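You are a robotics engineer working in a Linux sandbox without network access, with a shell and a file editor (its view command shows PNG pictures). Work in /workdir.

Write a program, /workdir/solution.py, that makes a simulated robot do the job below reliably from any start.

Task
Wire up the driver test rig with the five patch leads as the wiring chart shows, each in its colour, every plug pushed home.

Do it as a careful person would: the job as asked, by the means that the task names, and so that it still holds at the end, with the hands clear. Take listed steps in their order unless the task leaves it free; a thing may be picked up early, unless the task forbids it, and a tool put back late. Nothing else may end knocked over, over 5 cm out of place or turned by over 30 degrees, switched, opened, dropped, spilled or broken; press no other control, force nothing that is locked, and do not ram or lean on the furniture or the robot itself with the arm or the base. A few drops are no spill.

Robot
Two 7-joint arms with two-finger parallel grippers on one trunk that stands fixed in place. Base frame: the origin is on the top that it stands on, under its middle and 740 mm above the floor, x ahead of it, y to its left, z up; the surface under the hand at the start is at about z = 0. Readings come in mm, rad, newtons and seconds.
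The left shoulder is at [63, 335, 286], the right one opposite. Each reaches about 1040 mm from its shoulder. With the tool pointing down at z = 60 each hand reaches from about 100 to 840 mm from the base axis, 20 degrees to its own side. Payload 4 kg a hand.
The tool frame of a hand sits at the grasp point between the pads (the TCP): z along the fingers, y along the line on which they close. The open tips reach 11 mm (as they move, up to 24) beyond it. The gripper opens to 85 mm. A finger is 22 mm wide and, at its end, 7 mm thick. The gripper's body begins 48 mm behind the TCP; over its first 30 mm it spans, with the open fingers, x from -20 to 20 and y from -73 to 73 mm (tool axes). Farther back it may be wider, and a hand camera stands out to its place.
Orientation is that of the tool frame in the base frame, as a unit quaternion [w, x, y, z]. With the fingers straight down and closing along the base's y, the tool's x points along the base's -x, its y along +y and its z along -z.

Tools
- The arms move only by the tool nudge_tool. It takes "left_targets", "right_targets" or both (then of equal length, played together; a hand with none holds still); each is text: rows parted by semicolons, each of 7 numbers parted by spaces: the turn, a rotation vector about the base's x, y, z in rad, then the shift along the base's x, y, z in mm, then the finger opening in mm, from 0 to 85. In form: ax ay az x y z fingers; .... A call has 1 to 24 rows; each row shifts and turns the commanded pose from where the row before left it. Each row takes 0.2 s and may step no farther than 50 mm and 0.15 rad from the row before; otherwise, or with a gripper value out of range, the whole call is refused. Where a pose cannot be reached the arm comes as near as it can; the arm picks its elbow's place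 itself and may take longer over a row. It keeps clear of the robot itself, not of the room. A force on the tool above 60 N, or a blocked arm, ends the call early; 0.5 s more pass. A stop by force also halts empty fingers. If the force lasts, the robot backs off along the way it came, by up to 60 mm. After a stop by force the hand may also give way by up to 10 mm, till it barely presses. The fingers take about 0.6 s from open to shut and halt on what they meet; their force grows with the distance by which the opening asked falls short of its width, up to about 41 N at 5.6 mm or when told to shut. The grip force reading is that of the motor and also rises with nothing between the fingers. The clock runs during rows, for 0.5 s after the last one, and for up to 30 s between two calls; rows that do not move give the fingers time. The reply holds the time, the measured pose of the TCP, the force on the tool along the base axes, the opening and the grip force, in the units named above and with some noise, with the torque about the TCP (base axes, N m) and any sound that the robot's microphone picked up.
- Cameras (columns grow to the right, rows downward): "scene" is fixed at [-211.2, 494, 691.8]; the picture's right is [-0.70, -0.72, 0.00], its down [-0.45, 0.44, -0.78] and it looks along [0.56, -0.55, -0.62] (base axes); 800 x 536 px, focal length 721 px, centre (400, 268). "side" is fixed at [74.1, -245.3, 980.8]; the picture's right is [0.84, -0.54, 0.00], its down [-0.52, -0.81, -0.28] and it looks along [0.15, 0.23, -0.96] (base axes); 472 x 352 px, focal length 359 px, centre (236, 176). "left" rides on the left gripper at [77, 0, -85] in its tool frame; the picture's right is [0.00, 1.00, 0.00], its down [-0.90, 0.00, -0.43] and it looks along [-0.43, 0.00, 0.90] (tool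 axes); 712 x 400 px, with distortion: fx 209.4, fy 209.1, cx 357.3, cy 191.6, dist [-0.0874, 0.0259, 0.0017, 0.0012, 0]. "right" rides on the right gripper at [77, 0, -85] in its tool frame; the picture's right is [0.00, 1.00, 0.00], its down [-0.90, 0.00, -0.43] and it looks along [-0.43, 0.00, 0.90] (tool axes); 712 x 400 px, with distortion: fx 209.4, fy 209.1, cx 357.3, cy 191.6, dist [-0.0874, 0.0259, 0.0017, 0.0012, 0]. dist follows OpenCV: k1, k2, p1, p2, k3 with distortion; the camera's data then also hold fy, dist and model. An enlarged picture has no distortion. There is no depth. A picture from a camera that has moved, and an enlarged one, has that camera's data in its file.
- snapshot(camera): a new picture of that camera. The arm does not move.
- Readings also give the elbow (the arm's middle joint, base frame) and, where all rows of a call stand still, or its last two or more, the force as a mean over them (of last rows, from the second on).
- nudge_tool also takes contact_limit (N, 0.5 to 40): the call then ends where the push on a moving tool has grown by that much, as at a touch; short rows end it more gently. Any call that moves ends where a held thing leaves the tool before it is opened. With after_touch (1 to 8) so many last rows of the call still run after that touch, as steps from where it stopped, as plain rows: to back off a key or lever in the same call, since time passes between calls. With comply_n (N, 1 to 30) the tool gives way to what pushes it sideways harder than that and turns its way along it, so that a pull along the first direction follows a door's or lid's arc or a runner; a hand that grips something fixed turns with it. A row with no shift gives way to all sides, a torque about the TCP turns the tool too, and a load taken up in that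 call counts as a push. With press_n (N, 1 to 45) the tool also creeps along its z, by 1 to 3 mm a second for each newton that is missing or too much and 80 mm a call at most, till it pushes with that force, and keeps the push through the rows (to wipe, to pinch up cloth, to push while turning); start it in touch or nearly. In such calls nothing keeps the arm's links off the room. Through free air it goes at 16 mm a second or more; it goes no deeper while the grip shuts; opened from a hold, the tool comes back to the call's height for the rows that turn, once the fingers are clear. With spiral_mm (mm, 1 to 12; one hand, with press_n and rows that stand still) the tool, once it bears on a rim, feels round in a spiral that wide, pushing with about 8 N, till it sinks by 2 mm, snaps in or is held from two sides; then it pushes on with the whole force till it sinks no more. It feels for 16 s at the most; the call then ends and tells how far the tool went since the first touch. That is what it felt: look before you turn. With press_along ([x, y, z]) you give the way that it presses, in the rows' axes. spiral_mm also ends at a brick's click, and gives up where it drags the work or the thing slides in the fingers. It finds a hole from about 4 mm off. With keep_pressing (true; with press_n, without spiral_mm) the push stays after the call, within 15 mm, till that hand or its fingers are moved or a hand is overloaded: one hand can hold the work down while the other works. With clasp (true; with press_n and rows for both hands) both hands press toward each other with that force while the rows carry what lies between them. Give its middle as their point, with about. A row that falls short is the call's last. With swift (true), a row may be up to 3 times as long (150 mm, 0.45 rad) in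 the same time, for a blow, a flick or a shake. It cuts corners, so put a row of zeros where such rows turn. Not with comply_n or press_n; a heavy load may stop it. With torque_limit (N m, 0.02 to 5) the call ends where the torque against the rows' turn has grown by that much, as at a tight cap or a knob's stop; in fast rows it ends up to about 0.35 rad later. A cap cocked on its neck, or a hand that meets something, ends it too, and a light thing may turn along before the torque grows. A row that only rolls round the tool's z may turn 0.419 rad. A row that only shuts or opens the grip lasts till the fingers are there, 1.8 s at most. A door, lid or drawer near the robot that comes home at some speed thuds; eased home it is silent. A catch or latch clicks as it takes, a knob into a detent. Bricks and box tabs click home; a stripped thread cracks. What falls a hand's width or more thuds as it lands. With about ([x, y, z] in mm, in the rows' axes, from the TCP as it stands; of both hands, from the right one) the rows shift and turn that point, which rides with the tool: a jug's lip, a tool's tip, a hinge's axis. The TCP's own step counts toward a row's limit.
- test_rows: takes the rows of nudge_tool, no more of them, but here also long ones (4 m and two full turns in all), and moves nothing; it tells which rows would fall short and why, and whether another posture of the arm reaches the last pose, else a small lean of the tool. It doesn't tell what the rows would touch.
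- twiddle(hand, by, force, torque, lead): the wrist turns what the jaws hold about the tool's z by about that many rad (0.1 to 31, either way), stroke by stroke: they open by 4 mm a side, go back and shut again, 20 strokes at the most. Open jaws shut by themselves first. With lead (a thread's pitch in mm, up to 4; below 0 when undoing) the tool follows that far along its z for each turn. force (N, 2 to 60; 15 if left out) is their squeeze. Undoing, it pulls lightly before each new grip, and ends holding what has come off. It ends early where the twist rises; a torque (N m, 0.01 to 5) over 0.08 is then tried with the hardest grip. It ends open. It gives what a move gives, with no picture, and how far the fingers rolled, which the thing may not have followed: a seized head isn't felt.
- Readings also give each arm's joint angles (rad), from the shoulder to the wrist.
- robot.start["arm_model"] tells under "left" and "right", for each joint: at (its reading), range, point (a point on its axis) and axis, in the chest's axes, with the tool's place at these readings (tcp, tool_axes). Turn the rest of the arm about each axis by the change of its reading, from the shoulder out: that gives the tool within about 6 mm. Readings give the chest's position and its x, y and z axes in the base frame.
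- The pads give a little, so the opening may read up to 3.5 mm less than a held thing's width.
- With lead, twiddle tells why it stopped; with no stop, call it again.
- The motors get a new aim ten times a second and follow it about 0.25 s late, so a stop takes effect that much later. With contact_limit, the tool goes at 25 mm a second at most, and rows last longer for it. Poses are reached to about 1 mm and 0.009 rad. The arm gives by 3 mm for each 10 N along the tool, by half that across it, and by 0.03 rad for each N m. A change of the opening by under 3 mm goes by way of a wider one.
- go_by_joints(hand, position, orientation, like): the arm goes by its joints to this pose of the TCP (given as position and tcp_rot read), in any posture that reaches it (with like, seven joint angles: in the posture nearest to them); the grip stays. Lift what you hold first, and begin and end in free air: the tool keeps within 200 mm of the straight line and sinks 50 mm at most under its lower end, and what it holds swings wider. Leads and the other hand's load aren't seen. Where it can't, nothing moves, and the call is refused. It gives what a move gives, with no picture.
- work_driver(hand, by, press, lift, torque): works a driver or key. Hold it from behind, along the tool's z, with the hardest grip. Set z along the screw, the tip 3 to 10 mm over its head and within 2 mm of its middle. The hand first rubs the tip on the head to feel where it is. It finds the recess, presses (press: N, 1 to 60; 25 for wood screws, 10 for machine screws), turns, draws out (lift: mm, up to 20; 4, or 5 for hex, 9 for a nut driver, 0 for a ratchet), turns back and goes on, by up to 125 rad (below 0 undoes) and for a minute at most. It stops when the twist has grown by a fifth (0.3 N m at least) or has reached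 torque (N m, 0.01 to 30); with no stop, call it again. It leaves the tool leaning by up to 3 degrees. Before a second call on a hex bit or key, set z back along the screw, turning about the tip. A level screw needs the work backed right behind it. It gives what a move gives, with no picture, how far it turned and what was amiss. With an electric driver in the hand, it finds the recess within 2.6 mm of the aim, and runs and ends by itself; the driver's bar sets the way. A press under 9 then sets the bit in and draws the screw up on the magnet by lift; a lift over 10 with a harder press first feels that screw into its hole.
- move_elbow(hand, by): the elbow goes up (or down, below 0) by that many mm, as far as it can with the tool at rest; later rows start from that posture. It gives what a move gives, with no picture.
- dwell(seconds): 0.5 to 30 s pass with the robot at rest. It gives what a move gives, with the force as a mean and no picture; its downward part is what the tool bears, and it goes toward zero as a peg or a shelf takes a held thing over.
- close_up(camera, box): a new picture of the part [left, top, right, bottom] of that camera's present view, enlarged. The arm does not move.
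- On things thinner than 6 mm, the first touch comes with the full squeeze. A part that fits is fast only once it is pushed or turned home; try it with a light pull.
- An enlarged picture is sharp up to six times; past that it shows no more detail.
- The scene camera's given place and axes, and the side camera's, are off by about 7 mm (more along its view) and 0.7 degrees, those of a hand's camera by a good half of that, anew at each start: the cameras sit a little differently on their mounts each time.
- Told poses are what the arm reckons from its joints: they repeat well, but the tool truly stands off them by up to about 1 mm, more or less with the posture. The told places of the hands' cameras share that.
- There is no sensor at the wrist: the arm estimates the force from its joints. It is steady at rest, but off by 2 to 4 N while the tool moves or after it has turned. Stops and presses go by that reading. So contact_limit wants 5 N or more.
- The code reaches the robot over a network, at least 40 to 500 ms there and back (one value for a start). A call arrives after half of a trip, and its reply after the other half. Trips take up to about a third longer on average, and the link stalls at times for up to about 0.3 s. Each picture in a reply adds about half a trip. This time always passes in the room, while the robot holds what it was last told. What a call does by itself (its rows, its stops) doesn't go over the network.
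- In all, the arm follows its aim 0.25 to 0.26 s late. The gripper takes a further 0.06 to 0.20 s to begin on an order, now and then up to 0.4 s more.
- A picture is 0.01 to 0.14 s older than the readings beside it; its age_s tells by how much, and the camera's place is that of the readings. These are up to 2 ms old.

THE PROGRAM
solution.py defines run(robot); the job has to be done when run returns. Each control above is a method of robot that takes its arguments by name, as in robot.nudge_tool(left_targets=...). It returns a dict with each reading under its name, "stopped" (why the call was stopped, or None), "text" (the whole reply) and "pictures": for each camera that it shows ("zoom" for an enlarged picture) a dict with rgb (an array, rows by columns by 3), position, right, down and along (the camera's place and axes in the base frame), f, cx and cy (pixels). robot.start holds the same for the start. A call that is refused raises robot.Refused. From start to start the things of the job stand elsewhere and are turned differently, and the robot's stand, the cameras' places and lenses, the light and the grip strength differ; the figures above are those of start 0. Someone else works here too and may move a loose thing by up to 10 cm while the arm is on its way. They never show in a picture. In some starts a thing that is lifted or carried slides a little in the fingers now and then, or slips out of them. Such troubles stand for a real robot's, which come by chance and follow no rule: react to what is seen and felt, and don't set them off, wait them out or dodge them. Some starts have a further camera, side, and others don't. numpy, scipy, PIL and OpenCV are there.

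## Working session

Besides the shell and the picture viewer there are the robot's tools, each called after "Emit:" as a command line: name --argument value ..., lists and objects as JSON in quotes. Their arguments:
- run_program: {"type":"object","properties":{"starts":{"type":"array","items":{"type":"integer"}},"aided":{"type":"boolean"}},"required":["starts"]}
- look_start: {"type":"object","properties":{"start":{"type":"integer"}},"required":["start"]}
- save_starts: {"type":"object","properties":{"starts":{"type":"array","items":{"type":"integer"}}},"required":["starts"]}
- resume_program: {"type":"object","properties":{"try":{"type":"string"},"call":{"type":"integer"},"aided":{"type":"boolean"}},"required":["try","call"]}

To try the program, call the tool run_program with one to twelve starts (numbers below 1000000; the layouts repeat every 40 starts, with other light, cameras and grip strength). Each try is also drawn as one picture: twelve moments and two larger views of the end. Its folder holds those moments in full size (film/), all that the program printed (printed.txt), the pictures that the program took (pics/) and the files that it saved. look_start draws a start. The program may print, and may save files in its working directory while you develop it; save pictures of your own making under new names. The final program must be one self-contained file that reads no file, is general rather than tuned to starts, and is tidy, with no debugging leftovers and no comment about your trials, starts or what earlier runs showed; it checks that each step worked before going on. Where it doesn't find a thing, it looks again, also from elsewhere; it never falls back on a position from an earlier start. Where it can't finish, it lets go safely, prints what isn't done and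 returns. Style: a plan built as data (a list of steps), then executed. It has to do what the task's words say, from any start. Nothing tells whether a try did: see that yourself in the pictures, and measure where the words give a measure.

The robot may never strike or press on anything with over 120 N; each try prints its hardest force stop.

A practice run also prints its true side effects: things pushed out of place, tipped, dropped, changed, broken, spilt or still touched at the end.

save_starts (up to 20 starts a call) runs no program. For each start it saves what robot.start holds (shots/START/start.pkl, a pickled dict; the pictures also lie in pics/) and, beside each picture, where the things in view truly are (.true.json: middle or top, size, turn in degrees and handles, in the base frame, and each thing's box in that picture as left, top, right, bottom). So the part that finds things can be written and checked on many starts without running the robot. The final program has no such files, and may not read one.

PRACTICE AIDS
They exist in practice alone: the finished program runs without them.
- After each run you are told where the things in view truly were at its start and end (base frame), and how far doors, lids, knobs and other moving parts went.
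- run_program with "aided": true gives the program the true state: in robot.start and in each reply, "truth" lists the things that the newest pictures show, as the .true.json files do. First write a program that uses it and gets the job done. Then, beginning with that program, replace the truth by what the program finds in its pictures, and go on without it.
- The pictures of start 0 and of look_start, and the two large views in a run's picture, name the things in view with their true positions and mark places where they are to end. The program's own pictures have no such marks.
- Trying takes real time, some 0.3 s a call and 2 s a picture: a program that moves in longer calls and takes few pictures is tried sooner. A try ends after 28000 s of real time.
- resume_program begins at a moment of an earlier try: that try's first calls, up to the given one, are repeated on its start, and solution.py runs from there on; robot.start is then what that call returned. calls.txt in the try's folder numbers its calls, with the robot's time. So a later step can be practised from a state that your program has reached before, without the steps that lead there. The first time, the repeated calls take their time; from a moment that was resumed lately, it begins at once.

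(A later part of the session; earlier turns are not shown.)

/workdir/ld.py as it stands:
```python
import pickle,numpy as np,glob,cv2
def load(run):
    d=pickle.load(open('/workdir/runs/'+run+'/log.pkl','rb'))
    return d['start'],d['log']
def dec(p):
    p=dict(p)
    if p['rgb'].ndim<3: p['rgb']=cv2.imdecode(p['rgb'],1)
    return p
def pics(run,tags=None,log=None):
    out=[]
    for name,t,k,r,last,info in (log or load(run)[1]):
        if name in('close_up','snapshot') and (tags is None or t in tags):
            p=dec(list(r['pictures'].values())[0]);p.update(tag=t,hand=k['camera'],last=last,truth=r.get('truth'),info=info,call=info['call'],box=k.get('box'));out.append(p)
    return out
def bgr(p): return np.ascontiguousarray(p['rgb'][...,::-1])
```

```bash
cd /workdir; cat src/d_bench.py src/e_held.py
```

```text
# ---------------------------------------------------------------- the leads on the bench

# Each colour's log(red / green) and log(blue / green), less those of the bench mat.
COLOURS = {"red": (1.33, 0.03), "yellow": (0.35, -0.98), "blue": (-0.25, 0.67), "green": (-0.64, -0.46),
           "black": (0.21, 0.13)}
# A plug along its axis, from its middle: the barrel's two ends, the pin's tip, the end of the cable sleeve.
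BARREL_FRONT, BARREL_REAR, PIN_TIP, SLEEVE_END = 13.5, -17.5, 29.5, -29.5
PIN_LENGTH, TAPER = PIN_TIP - BARREL_FRONT, 4.5
BARREL_RADIUS, CABLE_RADIUS = 6.0, 1.75


def chroma(log):
    return np.stack([log[..., 0] - log[..., 1], log[..., 2] - log[..., 1]], -1)


def ramp(value, low, high):
    return np.clip((value - low) / (high - low), 0.0, 1.0)


def tint(shade, colour):
    """How much, from 0 to 1, these chromas are of that colour."""
    aim = np.array(COLOURS[colour], np.float32)
    size = float(np.linalg.norm(aim))
    along, across = shade @ (aim / size), np.abs(shade @ (np.array([-aim[1], aim[0]]) / size))
    if colour == "black":
        return ramp(along, 0.04, 0.16) * ramp(along + across, 0.7, 0.5) * ramp(across, 0.25, 0.15)
    return ramp(along / size, 0.25, 0.7) * ramp(across / np.maximum(along, 0.05), 0.6, 0.35)


def patch(along, across, step=1.5):
    """Points that fill a rectangle."""
    sides = [np.linspace(low, high, max(2, round((high - low) / step) + 1)) for low, high in (along, across)]
    return np.array(list(itertools.product(*sides)))


def disc(radius, scale):
    return (annulus(0, radius, scale) > 0).astype(np.uint8)


def mirrored(points):
    return np.vstack([points, points * [1, -1]])


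def placed(points, places, yaws):
    """Points given along and across a thing, for each of its places and headings."""
    angles = np.radians(yaws)[..., None]
    cos, sin = np.cos(angles), np.sin(angles)
    turned = np.stack([cos * points[:, 0] - sin * points[:, 1], sin * points[:, 0] + cos * points[:, 1]], -1)
    return np.asarray(places)[..., None, :2] + turned


@dataclass
class Piece:
    """A piece of a lead that the fingers can take: a "plug" or a stretch of "cable"."""
    kind: str
    colour: str
    place: np.ndarray
    yaw: float
    score: float = 1.0


class TopView:
    """The bench from above, true to scale at one height, with a map for each colour and one for bare metal."""

    BARREL = patch((BARREL_REAR + 1, BARREL_FRONT - 1), (-4.7, 4.7), 1.9)
    FLANKS = mirrored(np.vstack([patch((BARREL_REAR, BARREL_FRONT), (7.3, 8.8), 2), patch((-30, -24), (5, 8), 2)]))
    AHEAD = patch((BARREL_FRONT + 2, BARREL_FRONT + 7), (-5, 5))
    SLEEVE = patch((-34, -20), (-1, 1))
    PIN = patch((BARREL_FRONT + 4, PIN_TIP - 1), (-0.8, 0.8))
    LINE = patch((-14, 14), (-0.5, 0.5), 2)
    VERGES = mirrored(patch((-14, 14), (4.5, 12), 2.5))

    def __init__(self, views, low, high, scale, on_bench, height=BARREL_RADIUS):
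        self.low, self.scale = np.array(low, float), scale
        columns, rows = (int((high[k] - low[k]) / scale) for k in (0, 1))
        self.grid = plane_grid((*low, height), (scale, 0, 0), (0, scale, 0), columns, rows)
        open_bench = on_bench(self.grid)
        self.seen = np.zeros((rows, columns), bool)
        shade, light = np.zeros((rows, columns, 2), np.float32), np.zeros((rows, columns), np.float32)
        slant = np.full((rows, columns), np.inf)
        for view in views:
            log = view.sample(self.grid)
            shown = np.isfinite(log[..., 0])
            if np.sum(shown & open_bench) < 500:
                continue
            log = np.where(shown[..., None], log - np.median(log[shown & open_bench], 0), 0)
            off_middle = np.abs(view.project(self.grid)[..., 0] - view.rgb.shape[1] / 2)
            use = shown & (off_middle < slant)
            slant[use], shade[use], light[use] = off_middle[use], chroma(log)[use], log.mean(2)[use]
            self.seen |= shown
        self.seen &= open_bench
        coarse = cv2.resize(np.clip(128 + 60 * light, 0, 255).astype(np.uint8), None, fx=scale / 2, fy=scale / 2)
        light -= (cv2.resize(cv2.medianBlur(coarse, 19), (columns, rows)).astype(np.float32) - 128) / 60
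        self.maps = {colour: tint(shade, colour) * self.seen for colour in COLOURS}
        neutral = self.maps["black"].astype(np.float32)
        thick = cv2.morphologyEx(neutral * ramp(light, 0.6, 0.3), cv2.MORPH_OPEN, disc(3.6, scale))
        broad = cv2.erode((tint(shade, "black") > 0.3).astype(np.uint8), disc(14, scale))
        thick *= 1 - cv2.dilate(broad, disc(26, scale))
        dark = (0.6 * neutral + 0.4 * (neutral > 0.2) * ramp(light, -0.1, -0.35)) * ramp(light, 0.1, -0.15)
        self.metal = (neutral - thick) * ramp(light, -0.1, 0.2)
        self.maps["black"] = np.maximum(dark, thick)
        speck = np.ones((round(1.2 / scale) * 2 + 1,) * 2, np.uint8)
        self.maps["black"] *= 1 - cv2.dilate(self.maps["red"], speck)
        self.maps = {colour: cv2.morphologyEx(layer.astype(np.float32), cv2.MORPH_CLOSE, speck)
                     for colour, layer in self.maps.items()}
        self.things = np.maximum.reduce(list(self.maps.values()))

    def at(self, layer, points):
        return np.nan_to_num(lookup(layer.astype(np.float32, copy=False), (points[..., :2] - self.low) / self.scale))

    def clutter(self, places, radius, colour):
        """The share of the bench round these places that leads of other colours cover."""
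        others = np.maximum.reduce([layer for name, layer in self.maps.items() if name != colour])
        return self.at(cv2.filter2D(others, -1, annulus(0, radius, self.scale)), places)

    def lying_on(self, colour):
        """The colours that break this one's line: those leads lie on top of it."""
        own = (self.maps[colour] > 0.6).astype(np.uint8)
        reach = round(11 / self.scale)
        between = np.zeros(own.shape, bool)
        for angle in range(0, 180, 15):
            end = np.round(reach * (1 + heading(angle)[:2])).astype(int).tolist()
            ray = cv2.line(np.zeros((2 * reach + 1,) * 2, np.uint8), (reach, reach), end, 1)
            between |= (cv2.dilate(own, ray) & cv2.dilate(own, ray[::-1, ::-1].copy())) > 0
        return {name for name, layer in self.maps.items()
                if name != colour and np.sum(between & (own == 0) & (layer > 0.6)) * self.scale ** 2 > 5}

    def cover(self, layer, points, places, yaws):
        """The layer's mean over a pattern of points, laid at each of these places and headings."""
        return self.at(layer, placed(points, places, yaws)).mean(-1)

    def likeness(self, colour, places, yaws):
        own = self.maps[colour]
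        terms = ((1.0, own, self.BARREL), (-0.6, own, self.FLANKS), (-0.4, own, self.AHEAD),
                 (0.25, own, self.SLEEVE), (0.25, self.metal, self.PIN))
        return sum(weight * self.cover(layer, points, places, yaws) for weight, layer, points in terms)

    def plugs(self, colour):
        """The plugs of that colour, the clearest first."""
        thick = cv2.filter2D(self.maps[colour], -1, annulus(0, 5, self.scale))
        seeds = (thick > 0.5) & (thick == ndimage.maximum_filter(thick, int(9 / self.scale)))
        order = np.argsort(-thick[seeds])
        found, tried = [], np.zeros((0, 2))
        for seed in self.grid[seeds][order][:, :2]:
            if len(tried) < 60 and np.all(np.linalg.norm(tried - seed, axis=1) > 8):
                tried = np.vstack([tried, seed])
                found.append(self.best_plug(colour, seed))
        kept = []
        for plug in sorted(found, key=lambda plug: -plug.score):
            if plug.score > 0.86 and not any(self.overlap(plug, other) for other in kept):
                kept.append(plug)
        return kept

    @staticmethod
    def overlap(one, other):
        offset = one.place - other.place
        return abs(offset @ heading(other.yaw)[:2]) < 28 and abs(offset @ heading(other.yaw + 90)[:2]) < 9

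    def best_plug(self, colour, seed):
        yaws, slides = (np.ravel(a) for a in np.meshgrid(np.arange(0.0, 360, 10), np.arange(-12.0, 17, 3)))
        places = seed + slides[:, None] * np.c_[np.cos(np.radians(yaws)), np.sin(np.radians(yaws))]
        best = self.likeness(colour, places, yaws).argmax()
        pose = np.array([*places[best], yaws[best]])
        around = np.array(list(itertools.product((0, -1, 1), repeat=3))) * [1, 1, 3]
        for step in (1.5, 1.5, 0.8, 0.8, 0.4, 0.4, 0.2):
            poses = pose + step * around
            scores = self.likeness(colour, poses[:, :2], poses[:, 2])
            pose = poses[scores.argmax()]
        return Piece("plug", colour, pose[:2], wrap(pose[2]), float(scores.max()))

    def cables(self, colour):
        """Stretches of that colour's cable that lie straight and free, the clearest first."""
        thin = cv2.filter2D(self.maps[colour], -1, annulus(0, 2, self.scale))
        places = self.grid[(thin > 0.5) & (thin == ndimage.maximum_filter(thin, int(7 / self.scale)))][:400, None, :2]
        yaws = np.arange(0.0, 180, 5)
        scores = self.cover(self.maps[colour], self.LINE, places, yaws) - 2 * self.cover(self.things, self.VERGES, places, yaws)
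        pieces = [Piece("cable", colour, place[0], yaws[row.argmax()], row.max()) for place, row in zip(places, scores)]
        return sorted((piece for piece in pieces if piece.score > 0.6), key=lambda piece: -piece.score)

    def stand_out(self, colour, socket, yaw):
        """How far the plug in a socket stands out from home, by its barrel's rear end; endless if none shows there."""
        outs = np.arange(-8.0, 16, 0.5)
        rears = socket - (outs[:, None] + BARREL_FRONT - BARREL_REAR + TAPER) * heading(yaw)
        own = self.maps[colour]
        scores = (self.cover(own, patch((0.5, 9), (-5, 5), 1), rears, yaw)
                  - self.cover(own, mirrored(patch((-9, -0.5), (4.2, 5.5), 1)), rears, yaw))
        return outs[scores.argmax()] if scores.max() > 0.33 else math.inf


# ---------------------------------------------------------------- the plug in the fingers

GRIP_BEHIND_TIP = 38.0
UPRIGHT = 3.0            # this little tilt keeps the knuckles off the boxes
# A plug's outline as the hand's camera sees it from behind and above. Each row is a point (along the plug from
# its tip, to the side, upward), whether the edge there runs along the plug, and a weight: below 0 where no edge is.
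OUTLINE = np.array([(t, side * v, m, lengthwise, weight) for side in (1, -1) for t, v, m, lengthwise, weight in (
    (-61.6, 2.8, 0, 1, -1), (-60.4, 2.8, 0, 1, -1), (-58.7, 2.2, -1.4, 0, 2), (-58.5, 2.5, 0, 1, 1), (-57, 2.6, 0, 1, 1),
    (-47.2, 3.7, -4.9, 0, 1), (-47.2, 4.2, -4.4, 0, 1), (-17, 0.9, 5.45, 0, 1.5), (-17, 2.85, 4.65, 0, 1.5), (-17, 4.3, 3.5, 0, 1),
    (-6, 2, 0, 1, 1), (-2.5, 2, 0, 1, 1), (-1.3, 1.5, 1.1, 1, 1.5), (-0.3, 1.0, 1.1, 1, 1.5), (0, 2.3, 1.1, 1, -1),
    (1.2, 1.1, 1.1, 1, -1), (2, 2, 1.1, 1, -1))])


@dataclass
class Hold:
    """How a plug sits in the hand: its pin's tip in the tool frame, the tool's tilt when it was gripped level,
    and how far it has since pitched in the fingers, pin up."""
    tip: np.ndarray
    tilt: float
    pitch: float = 0.0

    @property
    def axes(self):
        """Ahead, left and up of the level plug in the tool frame, as the rows of a matrix."""
        return attitude(pose_at(np.zeros(2), 0, 0, self.tilt))

    def pitched(self, pitch):
        """The hold after the plug has turned to this pitch between the pads."""
        swing = GRIP_BEHIND_TIP * (heading(pitch) - heading(self.pitch))[:2] @ self.axes[[0, 2]]
        return Hold(self.tip + swing, self.tilt, pitch)

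    def levelled(self):
        """The same hold with the hand leaning so as to undo the pitch, as far as the boxes let it."""
        tilt = max(self.tilt - self.pitch, UPRIGHT)
        return Hold(self.tip, tilt, self.pitch + tilt - self.tilt)


def see_hold(view, hold):
    """Fit the plug's outline to a picture: how it truly sits in the fingers; None if it does not show."""
    ahead, left, up = axes = hold.axes
    scale, low = 0.2, np.array([-85.0, -8.0])
    strip = plane_grid(hold.tip + low @ axes[:2], scale * ahead, scale * left, 600, 80)
    strip = cv2.GaussianBlur(np.nan_to_num(lookup(view.log, view.project_tool(strip))), (0, 0), 1.0)
    steps = np.stack([np.roll(strip, 2, axis) - np.roll(strip, -2, axis) for axis in (1, 0)], 2)
    edges = np.hypot(np.linalg.norm(chroma(steps), axis=-1), 0.5 * steps.mean(-1))
    edges /= edges + 0.12
    eye = axes @ (view.camera()[0] - hold.tip)
    along, across, above, lengthwise, weights = (OUTLINE + [GRIP_BEHIND_TIP, 0, 0, 0, 0]).T
    ends = np.c_[weights * (along < 0), weights * (along > 0)] / weights.clip(0).sum()

    def fit(*ranges):
        guesses = np.stack(np.meshgrid(*ranges), -1).reshape(-1, 3)
        slide, rise, pitch = guesses.T[..., None]
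        cos, sin = np.cos(np.radians(pitch)), np.sin(np.radians(pitch))
        spread = eye[2] / (eye[2] - rise - along * sin - above * cos)
        matches = []
        for side in np.arange(-0.8, 0.9, 0.4):
            points = np.stack(np.broadcast_arrays(slide + along * cos - above * sin - GRIP_BEHIND_TIP, across + side), -1)
            found = np.nan_to_num(lookup(edges, (eye[:2] + (points - eye[:2]) * spread[..., None] - low) / scale))
            matches.append(np.where(lengthwise, found[..., 1], found[..., 0]) @ ends)
        oddness = np.log1p((slide / 3) ** 2) + np.log1p((rise / (1 + np.abs(pitch) / 6)) ** 2) + np.log1p((pitch / 6) ** 2)
        scores = np.max(matches, axis=0).sum(1) - 0.02 * oddness[:, 0]
        return guesses[scores.argmax()], scores.max()

    best, _ = fit(np.arange(-14, 14.1, 0.5), np.arange(-9, 7.6, 1.0), np.arange(-28, 33, 1.0))
    (slide, rise, pitch), score = fit(*(value + np.linspace(-reach, reach, 9) for value, reach in zip(best, (0.8, 1.0, 1.6))))
    note("held", np.array([slide, rise, pitch]), score)  # DBG
    return Hold(hold.tip + slide * ahead + rise * up, hold.tilt).pitched(pitch) if score > 0.33 else None
```

```bash
cd /workdir; cat src/f_arms.py src/g_room.py src/z_dbg.py
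```

```text
# ---------------------------------------------------------------- the arms

SHOULDERS = {"left": np.array([60.0, 330.0, 286.0]), "right": np.array([60.0, -330.0, 286.0])}
UPPER_ARM, FOREARM = 421.0, 314.0
WRIST_LENGTH = 309.5     # from the wrist's centre to the TCP
TIP_REACH = 24.3         # from the TCP to the tips of nearly shut fingers
STIFFNESS = 1.6          # N for each mm that the tool gives way across its axis
OPEN = 85.0
# The nearly shut hand with its camera and wrist, as balls (x, y, z, radius) in the tool frame.
HAND = np.array([(x * ahead, y * aside, z, radius) for ahead in (1, -1) for aside in (1, -1) for x, y, z, radius in (
    (9, 17, 20, 2), (14, 33, -27, 6), (8, 46, -45, 6), (12, 56, -62, 8), (0, 10, -110, 38), (0, 0, -200, 48), (0, 0, -300, 50))]
    + [(80, y, -95, 25) for y in (-35, 0, 35)], float)


class Trouble(Exception):
    """A step did not work out."""


class Arm:
    """One arm's moves and pictures, in terms of poses."""

    def __init__(self, robot, hand):
        self.robot, self.hand, self.state = robot, hand, robot.start
        self.shoulder, self.mount = SHOULDERS[hand], Mount(robot.start, hand)
        self.yaw, self.grip, self.heard = 0.0, OPEN, ""

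    def reading(self, name):
        return np.array(self.state[f"{self.hand}_{name}"], float)

    @property
    def place(self):
        return self.reading("position")

    @property
    def tool(self):
        return from_quaternion(self.reading("tcp_rot"))

    @property
    def gap(self):
        return float(self.reading("finger_gap"))

    @property
    def pose(self):
        yaw, roll, dip = Rotation.from_matrix(self.tool @ FINGERS_DOWN).as_euler("ZXY", degrees=True)
        return np.array([*self.place, self.yaw + wrap(yaw - self.yaw), -dip, roll])

    def wrist(self, pose):
        """Where the wrist's centre is, from the shoulder."""
        return pose[..., :3] - WRIST_LENGTH * attitude(pose)[..., 2] - self.shoulder

    def wrist_turn(self, pose):
        """How far the tool is turned from the arm's own plane; 180 is the middle of the joint's range."""
        return pose[..., 3] - bearing(self.wrist(pose))

    @staticmethod
    def least_radius(height):
        """How far out the wrist must be at this height above the shoulder, or the elbow would swing over."""
        return 30 + np.sqrt(np.maximum(FOREARM ** 2 - (height - UPPER_ARM) ** 2, 0))

    def call(self, control, **arguments):
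        try:
            reply = getattr(self.robot, control)(**arguments)
        except self.robot.Refused as refusal:
            raise Trouble(f"the robot refused: {refusal}") from None
        self.heard += f"{reply.get('heard', '')} "
        return reply

    def drive(self, control, **arguments):
        self.state = self.call(control, **arguments)
        self.yaw = self.pose[3]

    def play(self, rows, **options):
        """Run rows of (turn, shift); tells whether the robot stopped them."""
        lines = [" ".join(f"{value:.4f}" for value in (*turn, *shift, self.grip)) for turn, shift in rows]
        for first in range(0, len(lines), 24):
            self.drive("nudge_tool", **{self.hand + "_targets": "; ".join(lines[first:first + 24])}, **options)
            if self.state["stopped"]:
                return True
        return False

    def move(self, *poses, grip=None, step=45.0, settle=0, **options):
        """Go through these poses in free air, keeping the wrist off the arm's own shoulder."""
        path = [self.pose]
        for pose in poses:
            change = pose - path[-1]
            count = math.ceil(max(np.linalg.norm(change[:3]) / step, np.linalg.norm(change[3:]) / 7.0, 1))
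            path += list(np.linspace(path[-1], pose, count + 1)[1:])
        path = np.array(path)
        wrist = self.wrist(path)
        radius = distance(wrist, np.zeros(2))
        lack = np.maximum(275.0, self.least_radius(wrist[:, 2]) + 5) - radius
        lack -= np.linspace(max(lack[0], 0), max(lack[-1], 0), len(path))
        path[:, :2] += wrist[:, :2] * (np.maximum(lack, 0) / radius)[:, None]
        rows = []
        for before, after in zip(path, path[1:]):
            turn = Rotation.from_matrix(attitude(after) @ attitude(before).T).as_rotvec()
            parts = math.ceil(max(np.linalg.norm(turn) / 0.145, np.linalg.norm((after - before)[:3]) / 49.0, 1))
            rows += [(turn / parts, (after - before)[:3] / parts)] * parts
        self.grip = self.grip if grip is None else grip
        if self.play(rows + [(np.zeros(3), np.zeros(3))] * settle, **options):
            note("stopped", self.state["stopped"])  # DBG
            raise Trouble("the arm was stopped on its way")
        miss = self.pose - path[-1]
        if np.linalg.norm(miss[:3]) > 8 or np.abs(miss[3:]).max() > 4:
            note("short", miss, self.reading("force"), self.reading("joint angles"), path[-1])  # DBG
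            raise Trouble("the arm fell short of its pose")

    def slide(self, shift, step=10.0, settle=0, **options):
        """Shift the tool in a straight line from where it was last sent; tells whether it was stopped."""
        count = math.ceil(max(np.linalg.norm(shift) / step, 1))
        return self.play([(np.zeros(3), shift / count)] * count + [(np.zeros(3), np.zeros(3))] * settle, **options)

    def fingers(self, grip):
        self.grip = grip
        self.slide(np.zeros(3), settle=2)

    def jump(self, pose):
        """Go to a pose by the joints, into the plain posture with the elbow up."""
        swing, turn = -math.radians(bearing(self.wrist(pose))), math.radians(180 - self.wrist_turn(pose))
        like = [swing, 0.25, 0.0, 1.6, 0.0, 1.3, float(np.clip(turn, -2.6, 2.6))]
        x, y, z, w = Rotation.from_matrix(attitude(pose)).as_quat().tolist()
        self.drive("go_by_joints", hand=self.hand, position=pose[:3].tolist(), orientation=[w, x, y, z], like=like)
        self.yaw = pose[3]
        if np.linalg.norm(self.place - pose[:3]) > 10:
            raise Trouble(f"the {self.hand} arm did not get to its place")

    def look(self, box):
        reply = self.call("close_up", camera=self.hand, box=[int(round(edge)) for edge in box])
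        return View(reply["pictures"]["zoom"], self.mount)

    def box_round(self, points, margin=4.0):
        """The part of the hand camera's picture that shows these points."""
        lens = self.robot.start["pictures"][self.hand]
        local = ((np.asarray(points) - self.place) @ self.tool - self.mount.place - self.mount.shift) @ self.mount.axes
        flat = local[:, :2] / local[:, 2:]
        square = np.sum(flat ** 2, axis=1, keepdims=True)
        uv = [lens["cx"], lens["cy"]] + lens["f"] * flat * (1 + lens["dist"][0] * square + lens["dist"][1] * square ** 2)
        size = np.array(lens["rgb"].shape[1::-1])
        return [*np.clip(uv.min(0) - margin, 0, size - 20), *np.clip(uv.max(0) + margin, 20, size)]


# ---------------------------------------------------------------- where the hand can go and how it can grip

HOVER = 110.0            # how far back along its axis the hand stands to look at what it will pick up
CARRY_HEIGHT = 95.0
HANG_HEIGHT = 400.0      # a lead held by one plug then hangs clear of the bench
TETHER = 260.0           # how far a plug is laid from the other end of its lead at the most
GRIP_OFFSET = -9.0
GAPS = {"plug": (9.3, 13.0), "seated plug": (9.3, 19.0), "cable": (0.7, 4.0)}
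LEANS = np.array(list(itertools.product((UPRIGHT, 12, 22, 30, 36, -10, -20, -30, -38, -46), (0, -8, 8))))
# What the hand keeps out of, each from corner to corner as (before the faces, along the row, height):
# the boxes, the wall on the right and the tools that are stored on the left.
KEEP_OUT = np.array([((-999, -999, 0), (0, 999, 97)), ((-999, -999, 0), (999, -573, 999)), ((0, 440, 0), (240, 999, 65)),
                     ((0, 430, 0), (90, 999, 100)), ((0, 585, 0), (240, 999, 135))], float)


@dataclass
class Grasp:
    """A way to grip a piece of a lead. Only a firm one will do for plugging in."""
    piece: Piece
    pose: np.ndarray
    firm: bool
    cost: float


def grip_pose(place, yaw, tilt=UPRIGHT, roll=0.0, kind="plug"):
    """The pose with the fingers round a piece that lies at this place, their tips down at the bench."""
    height, clearance = (BARREL_RADIUS, 1.0) if kind == "plug" else (CABLE_RADIUS, 0.0)
    pose = pose_at(place, height, yaw, tilt, roll)
    axis, (tilt, roll) = attitude(pose)[..., 2], np.abs(np.sin(np.radians(np.moveaxis(pose[..., 4:], -1, 0))))
    tips = clearance + 11 * tilt + 17 * roll
    return shifted(pose, -axis * (TIP_REACH + (height - tips) / axis[..., 2])[..., None])


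def hold_of(piece, pose):
    """How a plug that lies on the bench sits in a hand that grips it in this pose."""
    tip = (np.append(piece.place, BARREL_RADIUS) + PIN_TIP * heading(piece.yaw) - pose[:3]) @ attitude(pose)
    return Hold(tip * [1, 0, 1], pose[4])


def usual_hold(tilt=UPRIGHT):
    return hold_of(Piece("plug", "", np.zeros(2), 0.0), grip_pose(np.array([GRIP_OFFSET + tilt / 7, 0.0]), 0.0, tilt))


def drawn_back(pose, by=HOVER):
    return shifted(pose, -by * attitude(pose)[..., 2])


class Room:
    """Which poses the left arm can take between the boxes, the wall and the robot's own posts."""

    def __init__(self, arm, rig):
        self.arm, self.rig = arm, rig
        before, along = np.meshgrid(np.arange(100.0, 281, 20), np.arange(-340.0, 341, 20))
        self.spots = rig.point(before.ravel(), along.ravel())[:, :2]

    def allows(self, pose):
        wrist, turn = self.arm.wrist(pose), self.arm.wrist_turn(pose)
        stretch, plane = np.linalg.norm(wrist, axis=-1), heading(bearing(wrist) + 90)
        balls, radii = pose[..., None, :3] + HAND[:, :3] @ np.swapaxes(attitude(pose), -1, -2), HAND[:, 3]
        local = np.stack([*self.rig.local(balls), balls[..., 2]], -1)
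        clear = ((balls[..., 2] > radii + 12) | (radii < 10)) & (distance(balls, np.zeros(2)) > radii + 50)
        for low, high in KEEP_OUT:
            clear &= np.linalg.norm(local - np.clip(local, low, high), axis=-1) > radii + 3
        for post in SHOULDERS.values():
            clear &= distance(balls, post) > radii + 66
        out = distance(wrist, np.zeros(2)) > np.maximum(235, self.arm.least_radius(wrist[..., 2]))
        return (clear.all(-1) & out & (stretch > 258) & (stretch < 700) & (turn > -12) & (turn < 320)
                & (np.abs(plane @ self.arm.shoulder) > 110))

    def first_allowed(self, poses):
        """Of each row of poses the first that the arm can take, and whether there is one."""
        allowed = self.allows(poses)
        return np.take_along_axis(poses, allowed.argmax(-1)[..., None, None], -2)[..., 0, :], allowed.any(-1)

    def on_bench(self, points):
        before, along = self.rig.local(points)
        past_posts = (points[..., 0] > 112) | (np.abs(points[..., 1]) < 278)
        return (before > 5) & (along > -580) & (along < 435) & past_posts & (distance(points, np.zeros(2)) > 70)

    def ease(self, places, yaws, spread, turn):
        """How sure it is, from 0 to 1, that a plug laid about there can be gripped upright."""
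        hits = []
        for (x, y), error in itertools.product(((1, 0), (-1, 0), (0, 1), (0, -1)), (-turn, 0, turn)):
            yaw = (yaws + error + 70) % 360 - 70
            hits.append(self.allows(grip_pose(places + spread * np.array([x, y]), yaw)) * np.where(yaw > 200, 0.7, 1.0))
        return np.mean(hits, axis=0)

    def grasps(self, piece):
        """All the ways to grip this piece: upright or leaning, from either end."""
        leans = LEANS if piece.kind == "plug" else LEANS[LEANS[:, 1] == 0]
        for turn in (0, 360, 180, -180):
            forward = turn % 360 == 0 and piece.kind == "plug"
            places = piece.place + (forward * GRIP_OFFSET + leans[:, :1] / 7) * heading(piece.yaw + turn)[:2]
            poses = grip_pose(places, piece.yaw + turn, *leans.T, piece.kind)
            for pose in poses[self.allows(poses) & self.allows(drawn_back(poses))]:
                firm = forward and 0 < pose[4] < 15
                yield Grasp(piece, pose, firm, abs(pose[4] - UPRIGHT) / 25 + abs(pose[5]) / 12 + 2.0 * (not firm))

    def aim_pose(self, hold, index, standoff=0.0):
        """The pose with the held plug on a socket's axis and its tip that far before the face; None if out of reach."""
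        inward = self.rig.inward
        poses = pose_at(np.zeros(2), 0, self.rig.yaw, hold.tilt, np.array([0, -7, 7, -14, 14, -21, 21, -28]))
        poses = shifted(poses, self.rig.socket(index) - attitude(poses) @ hold.tip)
        usable = self.allows(shifted(poses, 10 * inward)) & self.allows(shifted(poses, -14 * inward))
        return shifted(poses[usable.argmax()], -standoff * inward) if usable.any() else None

    def hang_pose(self, spots):
        """Poses from which a lead hangs down to these spots, and whether the arm can take them."""
        places = spots + 70 * self.rig.inward[:2]
        return self.first_allowed(pose_at(places[..., None, :], HANG_HEIGHT, 0, np.array([UPRIGHT, -10, -20, -30])))


def finger_room(top, grasp):
    """How much lies in the fingers' way at the least, with the opening and the slide along the piece that give that."""
    on_cable = grasp.piece.kind == "cable"
    own = CABLE_RADIUS + 1 if on_cable else BARREL_RADIUS
    openings = {20: 0.0, 17: 0.3} if on_cable or grasp.pose[5] else {24: 0.0, 20: 0.15, 17: 0.4, 32: 0.1}
    tips = drawn_back(grasp.pose, -20)
    choices = []
    for (opening, dislike), slide in itertools.product(openings.items(), (0, -3, 3)):
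        bands = ((opening / 2 - 1, opening / 2 + 8.5), (own + 2, max(opening / 2, own + 3)))
        cost = sum(10 * top.cover(top.things, mirrored(patch((slide - 11, slide + 11), band, 1.0)), tips, tips[3]) for band in bands)
        choices.append((cost + dislike + abs(slide) / 12, opening, slide))
    return min(choices)


import pickle, copy, time
np.set_printoptions(precision=1, suppress=True, linewidth=250, legacy="1.25")
LOG = []
REC = []


class Recorder:
    def __init__(self, robot):
        self.r, self.start, self.Refused, self.last, self.n = robot, robot.start, robot.Refused, robot.start, 0
        REC.append(self)

    def __getattr__(self, name):
        def call(**k):
            r = getattr(self.r, name)(**k)
            self.n += 1
            if "left_position" in r:
                self.last = r
            LOG.append([name, "", k, r, self.last, {"call": self.n}])
            return r
        return call

    def save(self):
        for e in LOG:
            for p in (e[3].get("pictures") or {}).values():
                if p["rgb"].ndim == 3:
                    p["rgb"] = cv2.imencode(".png", p["rgb"])[1]
        pickle.dump({"start": self.start, "log": LOG}, open("log.pkl", "wb"))


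def tag(name, count=1, **info):
    for e in LOG[-count:]:
        e[1] = name
        e[5].update({k: (dict(vars(v)) if hasattr(v, "__dataclass_fields__") else v) for k, v in copy.deepcopy(info).items()})


def short(x):
    if hasattr(x, "__dataclass_fields__"):
        return "(" + " ".join(short(v) for v in vars(x).values()) + ")"
    if isinstance(x, (list, tuple)):
        return "[" + " ".join(short(v) for v in x) + "]"
    if isinstance(x, (float, np.floating)):
        return "%.2f" % x if abs(x) < 10 else "%.1f" % x
    return " ".join(str(x).split())


def note(*a):
    with open("notes.txt", "a") as f:
        f.write("%d t%.0f " % (REC[0].n, REC[0].last["time"]) + " ".join(short(x) for x in a) + "\n")
```

```bash
cd /workdir; cat rdn.py; cat seat.py; python3 rdn.py 016_start2014 | cut -c1-200 | grep -n -i "push\|enter\|lever\|held\|TROUBLE\|FEEL\|PULL" | head -100
```

```text
import sys,re
for d in sys.argv[1:]:
    print('==',d)
    prev=None
    for l in open('/workdir/runs/'+d+'/notes.txt'):
        l=l.rstrip()
        l=re.sub(r'stopped in row (\d+) \((\w+) hand\): the force on the tool changed.*',r'TOUCH\1',l)
        l=re.sub(r'stopped in row (\d+) \((\w+) hand\): the force on the tool passed its limit at (\d+) N.*',r'FORCE\3',l)
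        l=re.sub(r'; the commanded pose.*','',l)
        print(l[:200])
import sys
from ld import *
# history of seated plugs whose depth changes
for run in sys.argv[1:]:
    st,L=load(run);hist={}
    for e in L:
        t=e[3].get('truth')
        if not t: continue
        t=t['things'] if isinstance(t,dict) else t
        for x in t:
            c=x['centre']
            if 'plug' in x['name'] and abs(c[2]-36)<4 and (418<c[0]<425 or 368<c[0]<375):
                key=next((k for k in hist if k[0]==x['name'] and abs(k[1]-c[1])<5),(x['name'],c[1]))
                h=hist.setdefault(key,[])
                if not h or h[-1][1]!=c[0]: h.append((e[5]['call'],c[0]))
    for k,h in hist.items():
        best=max(x[1] for x in h)
        if h[-1][1]%50<22 or (best-h[-1][1])>1: print(run,k,h)
8:29 t59 held [-1. 0. -0.4] 0.68
9:31 t64 enter 5 rise 1.00 roll 0.00 depth 7.50 [-5.1 1.2 0.4] gap 11.2 tilt 3.32
10:32 t66 push 14 depth 16.0 [-9. 1.5 0.9] snap False gap 11.2
11:33 t68 push 15 depth 15.9 [-16.4 1. 3.7] None False gap 11.2
15:52 t100 held [-2.1 -0.2 -0.4] 0.62
16:54 t105 enter 3 rise 1.00 roll 0.00 depth 7.80 [-4.9 1.4 3.6] gap 11.2 tilt 3.56
17:55 t107 push 14 depth 16.0 [-10.1 -0.7 1.2] snap False gap 11.2
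18:56 t108 push 15 depth 16.0 [-19. -1.6 6.4] None False gap 11.2
23:74 t153 held [-1.7 -0.8 2.6] 0.67
24:76 t158 enter 9 rise 1.00 roll 0.00 depth -0.34 [-1.5 1. 0. ] gap 11.2 tilt 3.00
25:78 t160 held [-2.7 -0.8 1. ] 0.64
26:80 t164 enter 9 rise 3.50 roll 0.00 depth 7.03 [-2.1 -2.7 -1. ] gap 11.2 tilt 3.00
27:81 t166 push 14 depth 14.5 [-12.6 5.6 0.4] snap False gap 11.2
28:82 t168 push 15 depth 14.6 [-20.6 0.6 2.8] None False gap 11.2
32:99 t195 held [-1.3 0. 1.2] 0.70
33:101 t200 enter 7 rise 1.00 roll 0.00 depth 8.06 [-1.6 3.3 0.2] gap 11.2 tilt 3.00
34:102 t202 push 14 depth 15.9 [-14.2 2.8 3.9] snap False gap 11.2
35:103 t204 push 15 depth 16.0 [-19.3 0.7 3. ] None False gap 11.2
40:120 t254 held [-2.6 -0.2 2.6] 0.58
41:122 t259 enter 8 rise 1.00 roll 0.00 depth 8.12 [-3.3 -0.4 0.6] gap 11.2 tilt 9.37
42:123 t261 push 14 depth 15.6 [-12.1 3.1 4.2] snap False gap 11.2
43:124 t262 push 15 depth 15.6 [-15.8 2. 2.7] None False gap 11.2
47:141 t290 held [-1.2 0. 0. ] 0.70
48:143 t294 enter 6 rise 1.00 roll 0.00 depth 7.86 [-4. 0.1 -0.7] gap 11.2 tilt 3.00
49:144 t296 push 14 depth 16.0 [-14.4 0.5 1.8] snap False gap 11.2
50:145 t298 push 15 depth 16.0 [-15.3 1.1 2.4] None False gap 11.2
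60:177 t390 held [-1.3 1. -3.4] 0.61
61:179 t395 enter 2 rise 1.00 roll 0.00 depth 8.28 [-2.1 -0.4 0.2] gap 11.2 tilt 6.37
62:180 t397 push 14 depth 15.6 [-13.1 -2.2 6.6] snap False gap 11.2
63:181 t399 push 15 depth 15.7 [-17.7 -0.9 1.9] None False gap 11.2
71:214 t456 held [-0.3 1. -4. ] 0.67
72:216 t460 enter 0 rise 1.00 roll 0.00 depth 6.41 [-6.4 0.3 -2.1] gap 11.5 tilt 3.04
73:217 t462 lever 8.71 [-4.1 -0.5 0.5] gap 11.5
74:218 t463 levered 8.95 [-3.4 1.1 3.5] gap 11.5
75:219 t465 push 14 depth 15.8 [-11.4 0. 4.9] snap False gap 11.2
76:220 t466 push 15 depth 15.9 [-20. -0.1 4.8] None False gap 11.2
86:251 t563 held [-0.8 0. -0.4] 0.75
87:253 t567 enter 4 rise 1.00 roll 0.00 depth 6.95 [-3.3 2.6 -2.3] gap 11.2 tilt 3.28
88:254 t570 push 14 depth 16.0 [-14. -0.7 8.1] snap False gap 11.2
89:255 t571 push 15 depth 16.0 [-18.5 0.1 2.1] None False gap 11.2
93:272 t600 held [-0.7 2. -9.6] 0.58
94:274 t604 enter 1 rise 1.00 roll 0.00 depth 4.15 [-6.9 -0.5 -1.8] gap 11.2 tilt 2.77
95:275 t606 lever 5.94 [-4.8 -2.2 11.9] gap 11.2
96:276 t607 levered 8.10 [-12.4 0.4 10.4] gap 11.2
97:277 t609 push 14 depth 10.6 [-25.1 -2.2 13.3] None False gap 10.9
98:278 t611 push 20 depth 10.7 [-32. -0.1 5.9] None False gap 10.9
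99:279 t612 push 27 depth 12.8 [-38.2 -2.6 6.2] None False gap 10.9
100:281 t616 PULL 1
103:285 t627 TROUBLE the plug did not snap home
107:301 t655 held [-2.4 1.5 -9. ] 0.57
108:303 t659 enter 1 rise 1.00 roll 0.00 depth 4.39 [-5.5 1. -0.6] gap 12.0 tilt 2.77
109:304 t661 lever 6.08 [-7.5 1.1 9.5] gap 12.0
110:305 t662 levered 6.61 [-10.7 0.7 13.1] gap 12.0
111:306 t664 push 14 depth 11.2 [-20.2 -3. 4.7] None False gap 12.0
112:307 t666 push 20 depth 11.9 [-29.3 0.7 6.5] None False gap 12.0
113:308 t667 push 27 depth 18.2 [-29.5 -0.3 -4.7] snap False gap 11.5
114:309 t668 push 15 depth 18.4 [-34. -2.2 -1.4] None False gap 11.5
```

```bash
cd /workdir; python3 rdn.py 016_start11001 | cut -c1-200 | grep -n -i "push\|enter\|lever\|held\|TROUBLE\|FEEL\|PULL" | head -100; ls runs/016_start11001; python3 seat.py 016
```

```text
8:29 t48 held [-0.5 0.2 1. ] 0.67
9:31 t52 enter 8 rise 1.00 roll -7.00 depth 7.93 [-2.6 0.2 1. ] gap 11.2 tilt 3.00
10:32 t54 push 14 depth 15.3 [-11.2 5.6 1.9] snap False gap 11.2
11:33 t56 push 15 depth 15.4 [-15. 5.8 5.2] None False gap 11.2
19:66 t115 held [-0.7 0.2 0. ] 0.68
20:68 t120 enter 6 rise 1.00 roll 0.00 depth 7.27 [-3. -0.2 1.1] gap 11.5 tilt 3.23
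21:69 t122 push 14 depth 13.0 [-14.3 9.5 4.3] None False gap 11.5
22:70 t123 push 20 depth 13.7 [-21.5 2.4 3.9] None False gap 11.5
23:71 t125 push 27 depth 14.7 [-25.6 4. 3.7] snap False gap 11.5
24:72 t126 push 15 depth 15.0 [-31.5 4.8 1.5] None False gap 11.5
29:90 t168 held [-0.3 0. 0. ] 0.63
30:92 t173 enter 9 rise 1.00 roll -14.0 depth 7.02 [-1.9 2.4 1.6] gap 11.2 tilt 3.00
31:93 t175 push 14 depth 15.7 [-14.5 8.6 3.4] snap False gap 11.2
32:94 t177 push 15 depth 15.6 [-13.7 2.5 2.2] None False gap 11.2
36:113 t207 held [-0.3 0. -0.4] 0.68
37:115 t211 enter 7 rise 1.00 roll 0.00 depth 7.04 [-4.1 0. 3.6] gap 11.2 tilt 3.56
38:116 t213 push 14 depth 15.2 [-10.6 5.2 3.2] snap False gap 11.2
39:117 t215 push 15 depth 15.2 [-15.3 2.3 2.9] None False gap 11.2
49:147 t302 held [-0.6 -0.2 -1.4] 0.69
50:149 t306 enter 5 rise 1.00 roll 0.00 depth 7.34 [-5. -1.5 -0.5] gap 11.2 tilt 4.51
51:150 t308 push 14 depth 16.2 [-10.7 2.4 0.7] snap False gap 11.2
52:151 t310 push 15 depth 16.2 [-15.4 2.3 3.5] None False gap 11.2
56:167 t336 held [-0.8 -0.2 0. ] 0.62
57:169 t340 enter 3 rise 1.00 roll 0.00 depth 7.38 [-3.2 -2.6 -0.8] gap 11.2 tilt 3.04
58:170 t342 push 14 depth 15.5 [-16.8 0.3 5.1] snap False gap 11.2
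59:171 t344 push 15 depth 15.6 [-20.6 0.4 2.6] None False gap 11.2
64:188 t386 held [-0.7 0. 0.4] 0.74
65:190 t391 enter 4 rise 1.00 roll 0.00 depth 7.54 [-3.5 -2. -0.9] gap 11.2 tilt 3.00
66:191 t393 push 14 depth 15.5 [-12.8 1.7 6.1] snap False gap 11.2
67:192 t394 push 15 depth 15.5 [-17. 2.3 3.9] None False gap 11.2
71:209 t419 held [-0.3 0. 0. ] 0.68
72:211 t424 enter 1 rise 1.00 roll 0.00 depth 7.10 [-3.9 -0.6 -1.9] gap 11.2 tilt 3.00
73:212 t426 push 14 depth 15.7 [-14.4 -4. 3. ] snap False gap 11.2
74:213 t427 push 15 depth 15.7 [-19.7 -1.1 4.5] None False gap 11.2
79:231 t473 held [-0.2 0.2 -0.8] 0.69
80:233 t478 enter 2 rise 1.00 roll 0.00 depth 6.88 [-3.7 0. -0.8] gap 11.2 tilt 3.71
81:234 t480 push 14 depth 15.7 [-14.6 -0.6 4.9] snap False gap 11.2
82:235 t481 push 15 depth 15.7 [-19.9 2.2 5.1] None False gap 11.2
86:254 t511 held [-1. 0. -0.4] 0.69
87:256 t516 enter 0 rise 1.00 roll 0.00 depth 7.87 [-4.2 -1.3 0. ] gap 11.2 tilt 3.16
88:257 t518 push 14 depth 15.4 [-15.7 -1.6 5.4] snap False gap 11.2
89:258 t519 push 15 depth 15.5 [-19.5 -4.5 4.9] None False gap 11.2
calls.txt
film
film.png
log.pkl
notes.txt
pics
printed.txt
solution.pyTraceback (most recent call last):
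  File "/workdir/seat.py", line 5, in <module>
    st,L=load(run);hist={}
         ~~~~^^^^^
  File "/workdir/ld.py", line 3, in load
    d=pickle.load(open('/workdir/runs/'+run+'/log.pkl','rb'))
                  ~~~~^^^^^^^^^^^^^^^^^^^^^^^^^^^^^^^^^^^^^^
FileNotFoundError: [Errno 2] No such file or directory: '/workdir/runs/016/log.pkl'
```

```bash
cd /workdir; ls runs | sed 's/_start.*//' | sort | uniq -c | tr '\n' ' '; time python3 seat.py $(ls runs | grep -E '^01[3456]')
```

```text
      1 003       1 004       1 005       4 006      10 007       6 008       6 009       2 010       3 011      12 012      12 013      12 014      12 015      12 016 013_start12 ('green banana plug', -128.0) [(214, 421.0)]
014_start30 ('blue banana plug', -303.0) [(179, 421.0)]
015_start39 ('blue banana plug', -203.0) [(32, 423.0), (198, 422.0), (200, 421.0)]
016_start11001 ('blue banana plug', -179.0) [(69, 420.0), (71, 421.0), (73, 420.0)]
016_start2014 ('yellow banana plug', 329.0) [(308, 371.0)]
real	0m2.545s
user	0m1.838s
sys	0m0.620s
```

```bash
cd /workdir; for r in $(ls runs | grep -E '^01[3456]'); do grep -h " push 14 " runs/$r/notes.txt | grep -v snap | sed "s/^/$r /" | cut -c1-150; done; echo; cat runs/01[3456]*/notes.txt | grep -c " push 14 "; cat trk2.py; cat hv.py
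```

```text
013_start13 216 t416 push 14 depth 11.9 [-17.9 2.8 2.3] None False
013_start31 38 t59 push 14 depth 13.1 [-14.9 4.7 1.1] None False
013_start31 76 t130 push 14 depth 13.6 [-15.3 7.8 6.3] None False
013_start6 99 t187 push 14 depth 11.3 [-18.1 4.6 9.4] None False
013_start6 124 t237 push 14 depth 25.0 [-0.1 -2. 0.1] None False
013_start6 189 t358 push 14 depth 14.5 [-17.8 -2.2 5.1] None False
013_start8 67 t124 push 14 depth 11.4 [-20.6 -2.2 9.3] None False
014_start20 52 t98 push 14 depth 12.7 [-17.7 1.1 0.9] None False gap 11.2
014_start30 177 t315 push 14 depth 9.87 [-19.2 6.1 4.2] None False gap 11.2
014_start30 222 t389 push 14 depth 12.0 [-18.1 4. 8.5] None False gap 11.2
014_start32 92 t179 push 14 depth 12.0 [-21. 7.4 4.9] None False gap 11.1
014_start33 38 t70 push 14 depth 8.81 [-18.5 5.6 2.8] None False gap 11.2
014_start33 121 t237 push 14 depth 11.2 [-17.1 7.8 7.8] None False gap 11.2
014_start33 220 t444 push 14 depth 10.0 [-20.8 -1.4 5.9] None False gap 11.2
014_start34 232 t435 push 14 depth 10.7 [-18.1 0.2 8.4] None False gap 11.7
015_start2 165 t300 push 14 depth 11.6 [-20.2 0.4 3.4] None False gap 11.1
016_start10036 89 t203 push 14 depth 10.1 [-25.3 -2.5 2.1] None False gap 11.2
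016_start11001 69 t122 push 14 depth 13.0 [-14.3 9.5 4.3] None False gap 11.5
016_start2014 277 t609 push 14 depth 10.6 [-25.1 -2.2 13.3] None False gap 10.9
016_start2014 306 t664 push 14 depth 11.2 [-20.2 -3. 4.7] None False gap 12.0
016_start3018 86 t191 push 14 depth 11.5 [-18.7 0.1 7.5] None False gap 11.2
016_start3018 212 t460 push 14 depth 5.15 [-26.2 5.2 1.8] None False gap 11.2
016_start3018 252 t556 push 14 depth 7.50 [-18.3 6.2 3.5] None False gap 11.6
016_start3018 294 t641 push 14 depth 14.7 [-13.2 4. 0.2] None False gap 11.2
016_start3018 356 t796 push 14 depth 15.0 [-14.8 2.8 6.4] None False gap 11.2
016_start3018 372 t823 push 14 depth 12.9 [-15.7 3. 5.8] None False gap 11.2
016_start3018 387 t847 push 14 depth 15.0 [-15.9 3.7 4.2] None False gap 11.6
016_start9031 75 t152 push 14 depth 9.85 [-21.4 5.5 3.5] None False gap 11.1
016_start9031 286 t606 push 14 depth 12.8 [-15.4 7.4 3.6] None False gap 11.1
016_start9031 301 t630 push 14 depth 12.8 [-17.4 6.3 5. ] None False gap 11.1
016_start9031 316 t655 push 14 depth 14.0 [-15.3 5.5 5.4] None False gap 11.1
016_start9031 331 t677 push 14 depth 13.5 [-16.2 3.3 5.5] None False gap 11.1

494
import sys
from ld import *
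exec(open('src/a_head.py').read()+open('src/b_geom.py').read())
np.set_printoptions(precision=1,suppress=True,linewidth=200)
run,name,a,b=sys.argv[1],sys.argv[2],int(sys.argv[3]),int(sys.argv[4])
st,L=load(run)
for e in L:
    if not a<=e[5]['call']<=b or 'left_position' not in e[3]: continue
    r=e[3];t=r.get('truth');t=t['things'] if isinstance(t,dict) else t;p=np.array(r['left_position'])
    x=min([x for x in t or [] if x['name']==name+' banana plug'],key=lambda x:np.linalg.norm(np.array(x['centre'])-p),default=None)
    ang=Rotation.from_matrix(from_quaternion(r['left_tcp_rot'])@FINGERS_DOWN).as_euler('ZXY',degrees=True)*[1,1,-1]
    print(e[5]['call'],p,ang,np.array(r['left_force']),r['left_finger_gap'],x and (x['centre'],x['yaw'],x['tilt']),r.get('heard') or '',(r['stopped'] or '')[:60],np.array(r['left_joint angles']) if len(sys.argv)>5 else '')
import sys
from ld import *
from mont import mont
exec(''.join(open(f'src/{f}.py').read() for f in ('a_head','b_geom','c_rig','d_bench')))
np.set_printoptions(precision=1,suppress=True,linewidth=200)
ims=[];lab=[]
for a in sys.argv[1:]:
    run,cs,col=a.split(':');st,L=load(run);P=pics(run,['hover'],L)
    inf=next(e[5] for e in L if 'shift' in e[5]);m=Mount(st,'left');m.shift,m.turn=inf['shift'],inf['turn']
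    for c in cs.split(','):
        p=min(P,key=lambda p:abs(p['call']-int(c)));v=View(p,m);g=p['info']['grasp']
        fx=inf['rig']['origin'][0]
        top=TopView([v],g[:2]-100,g[:2]+100,0.5,lambda q:q[...,0]<fx-5)
        im=np.nan_to_num(lookup(v.rgb,v.project(top.grid)))[...,::-1];im=(255*(im/255)**0.8).astype(np.uint8).copy()
        mp=np.dstack([top.maps[col],top.things,top.metal]);mp=(mp*255).astype(np.uint8)
        for q in top.plugs(col):
            o=(q.place-top.low)*2;e=o+59*heading(q.yaw)[:2];cv2.arrowedLine(mp,tuple(o.astype(int).tolist()),tuple(e.astype(int).tolist()),(0,0,255),1);print(run,c,q)
        ims+=[im,mp];lab+=[run[4:]+':'+str(p['call']),'']
mont(ims,4,'tmp/a.png',1.1,lab)
```

```bash
cd /workdir; python3 rdn.py 013_start12 | awk '$1>=205 && $1<=220'; python3 rdn.py 014_start30 | awk '$1>=170 && $1<=182'; cat runs/01[3456]*/notes.txt | grep " push 15 " | awk '{print $6}' | sort -n | awk '{a[NR]=$1} END{for(i=1;i<=40;i++) printf "%s ", a[i]; print ""; print a[int(NR/2)], a[NR-10], a[NR]}'
```

```text
205 t388 held [-0.9 0.2 6. ] 0.51
208 t395 enter 7 rise 0.00 roll 0.00 depth 0.71 [-0.4 0.5 0.8] gap 11.1
210 t396 held [-1.1 0.5 3. ] 0.60
213 t402 enter 7 rise 2.50 roll 0.00 depth 4.85 [-5.3 0.2 -2. ] gap 11.1
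214 t404 push 14 depth 14.8 [-13.7 3.2 -1. ] snap False
171 t299 grip [202.5 3.2 25.8 117.3 3. 0. ] 24 gap 11.2
171 t299 landing 8 [0.00 [ 235.2 -167.2]] hang [ 305.2 -167.1 400. 0. 3. 0. ]
174 t308 held [-0.1 -0.2 3.6] 0.67
176 t313 enter 8 rise 1.00 roll -7.00 depth 4.10 [-5.9 2.5 2.7] gap 11.2
177 t315 push 14 depth 9.87 [-19.2 6.1 4.2] None False gap 11.2
178 t317 push 20 depth 11.3 [-23.2 5.8 3.8] None False gap 11.2
179 t318 push 27 depth 19.6 [-22.7 3.7 3.1] None False gap 11.2
14.6 15.0 15.2 15.3 15.4 15.4 15.4 15.5 15.5 15.5 15.6 15.6 15.6 15.6 15.6 15.6 15.6 15.6 15.6 15.7 15.7 15.7 15.7 15.7 15.8 15.8 15.8 15.8 15.8 15.8 15.8 15.9 15.9 15.9 15.9 15.9 15.9 15.9 15.9 16.0 
16.6 17.6 19.0
```

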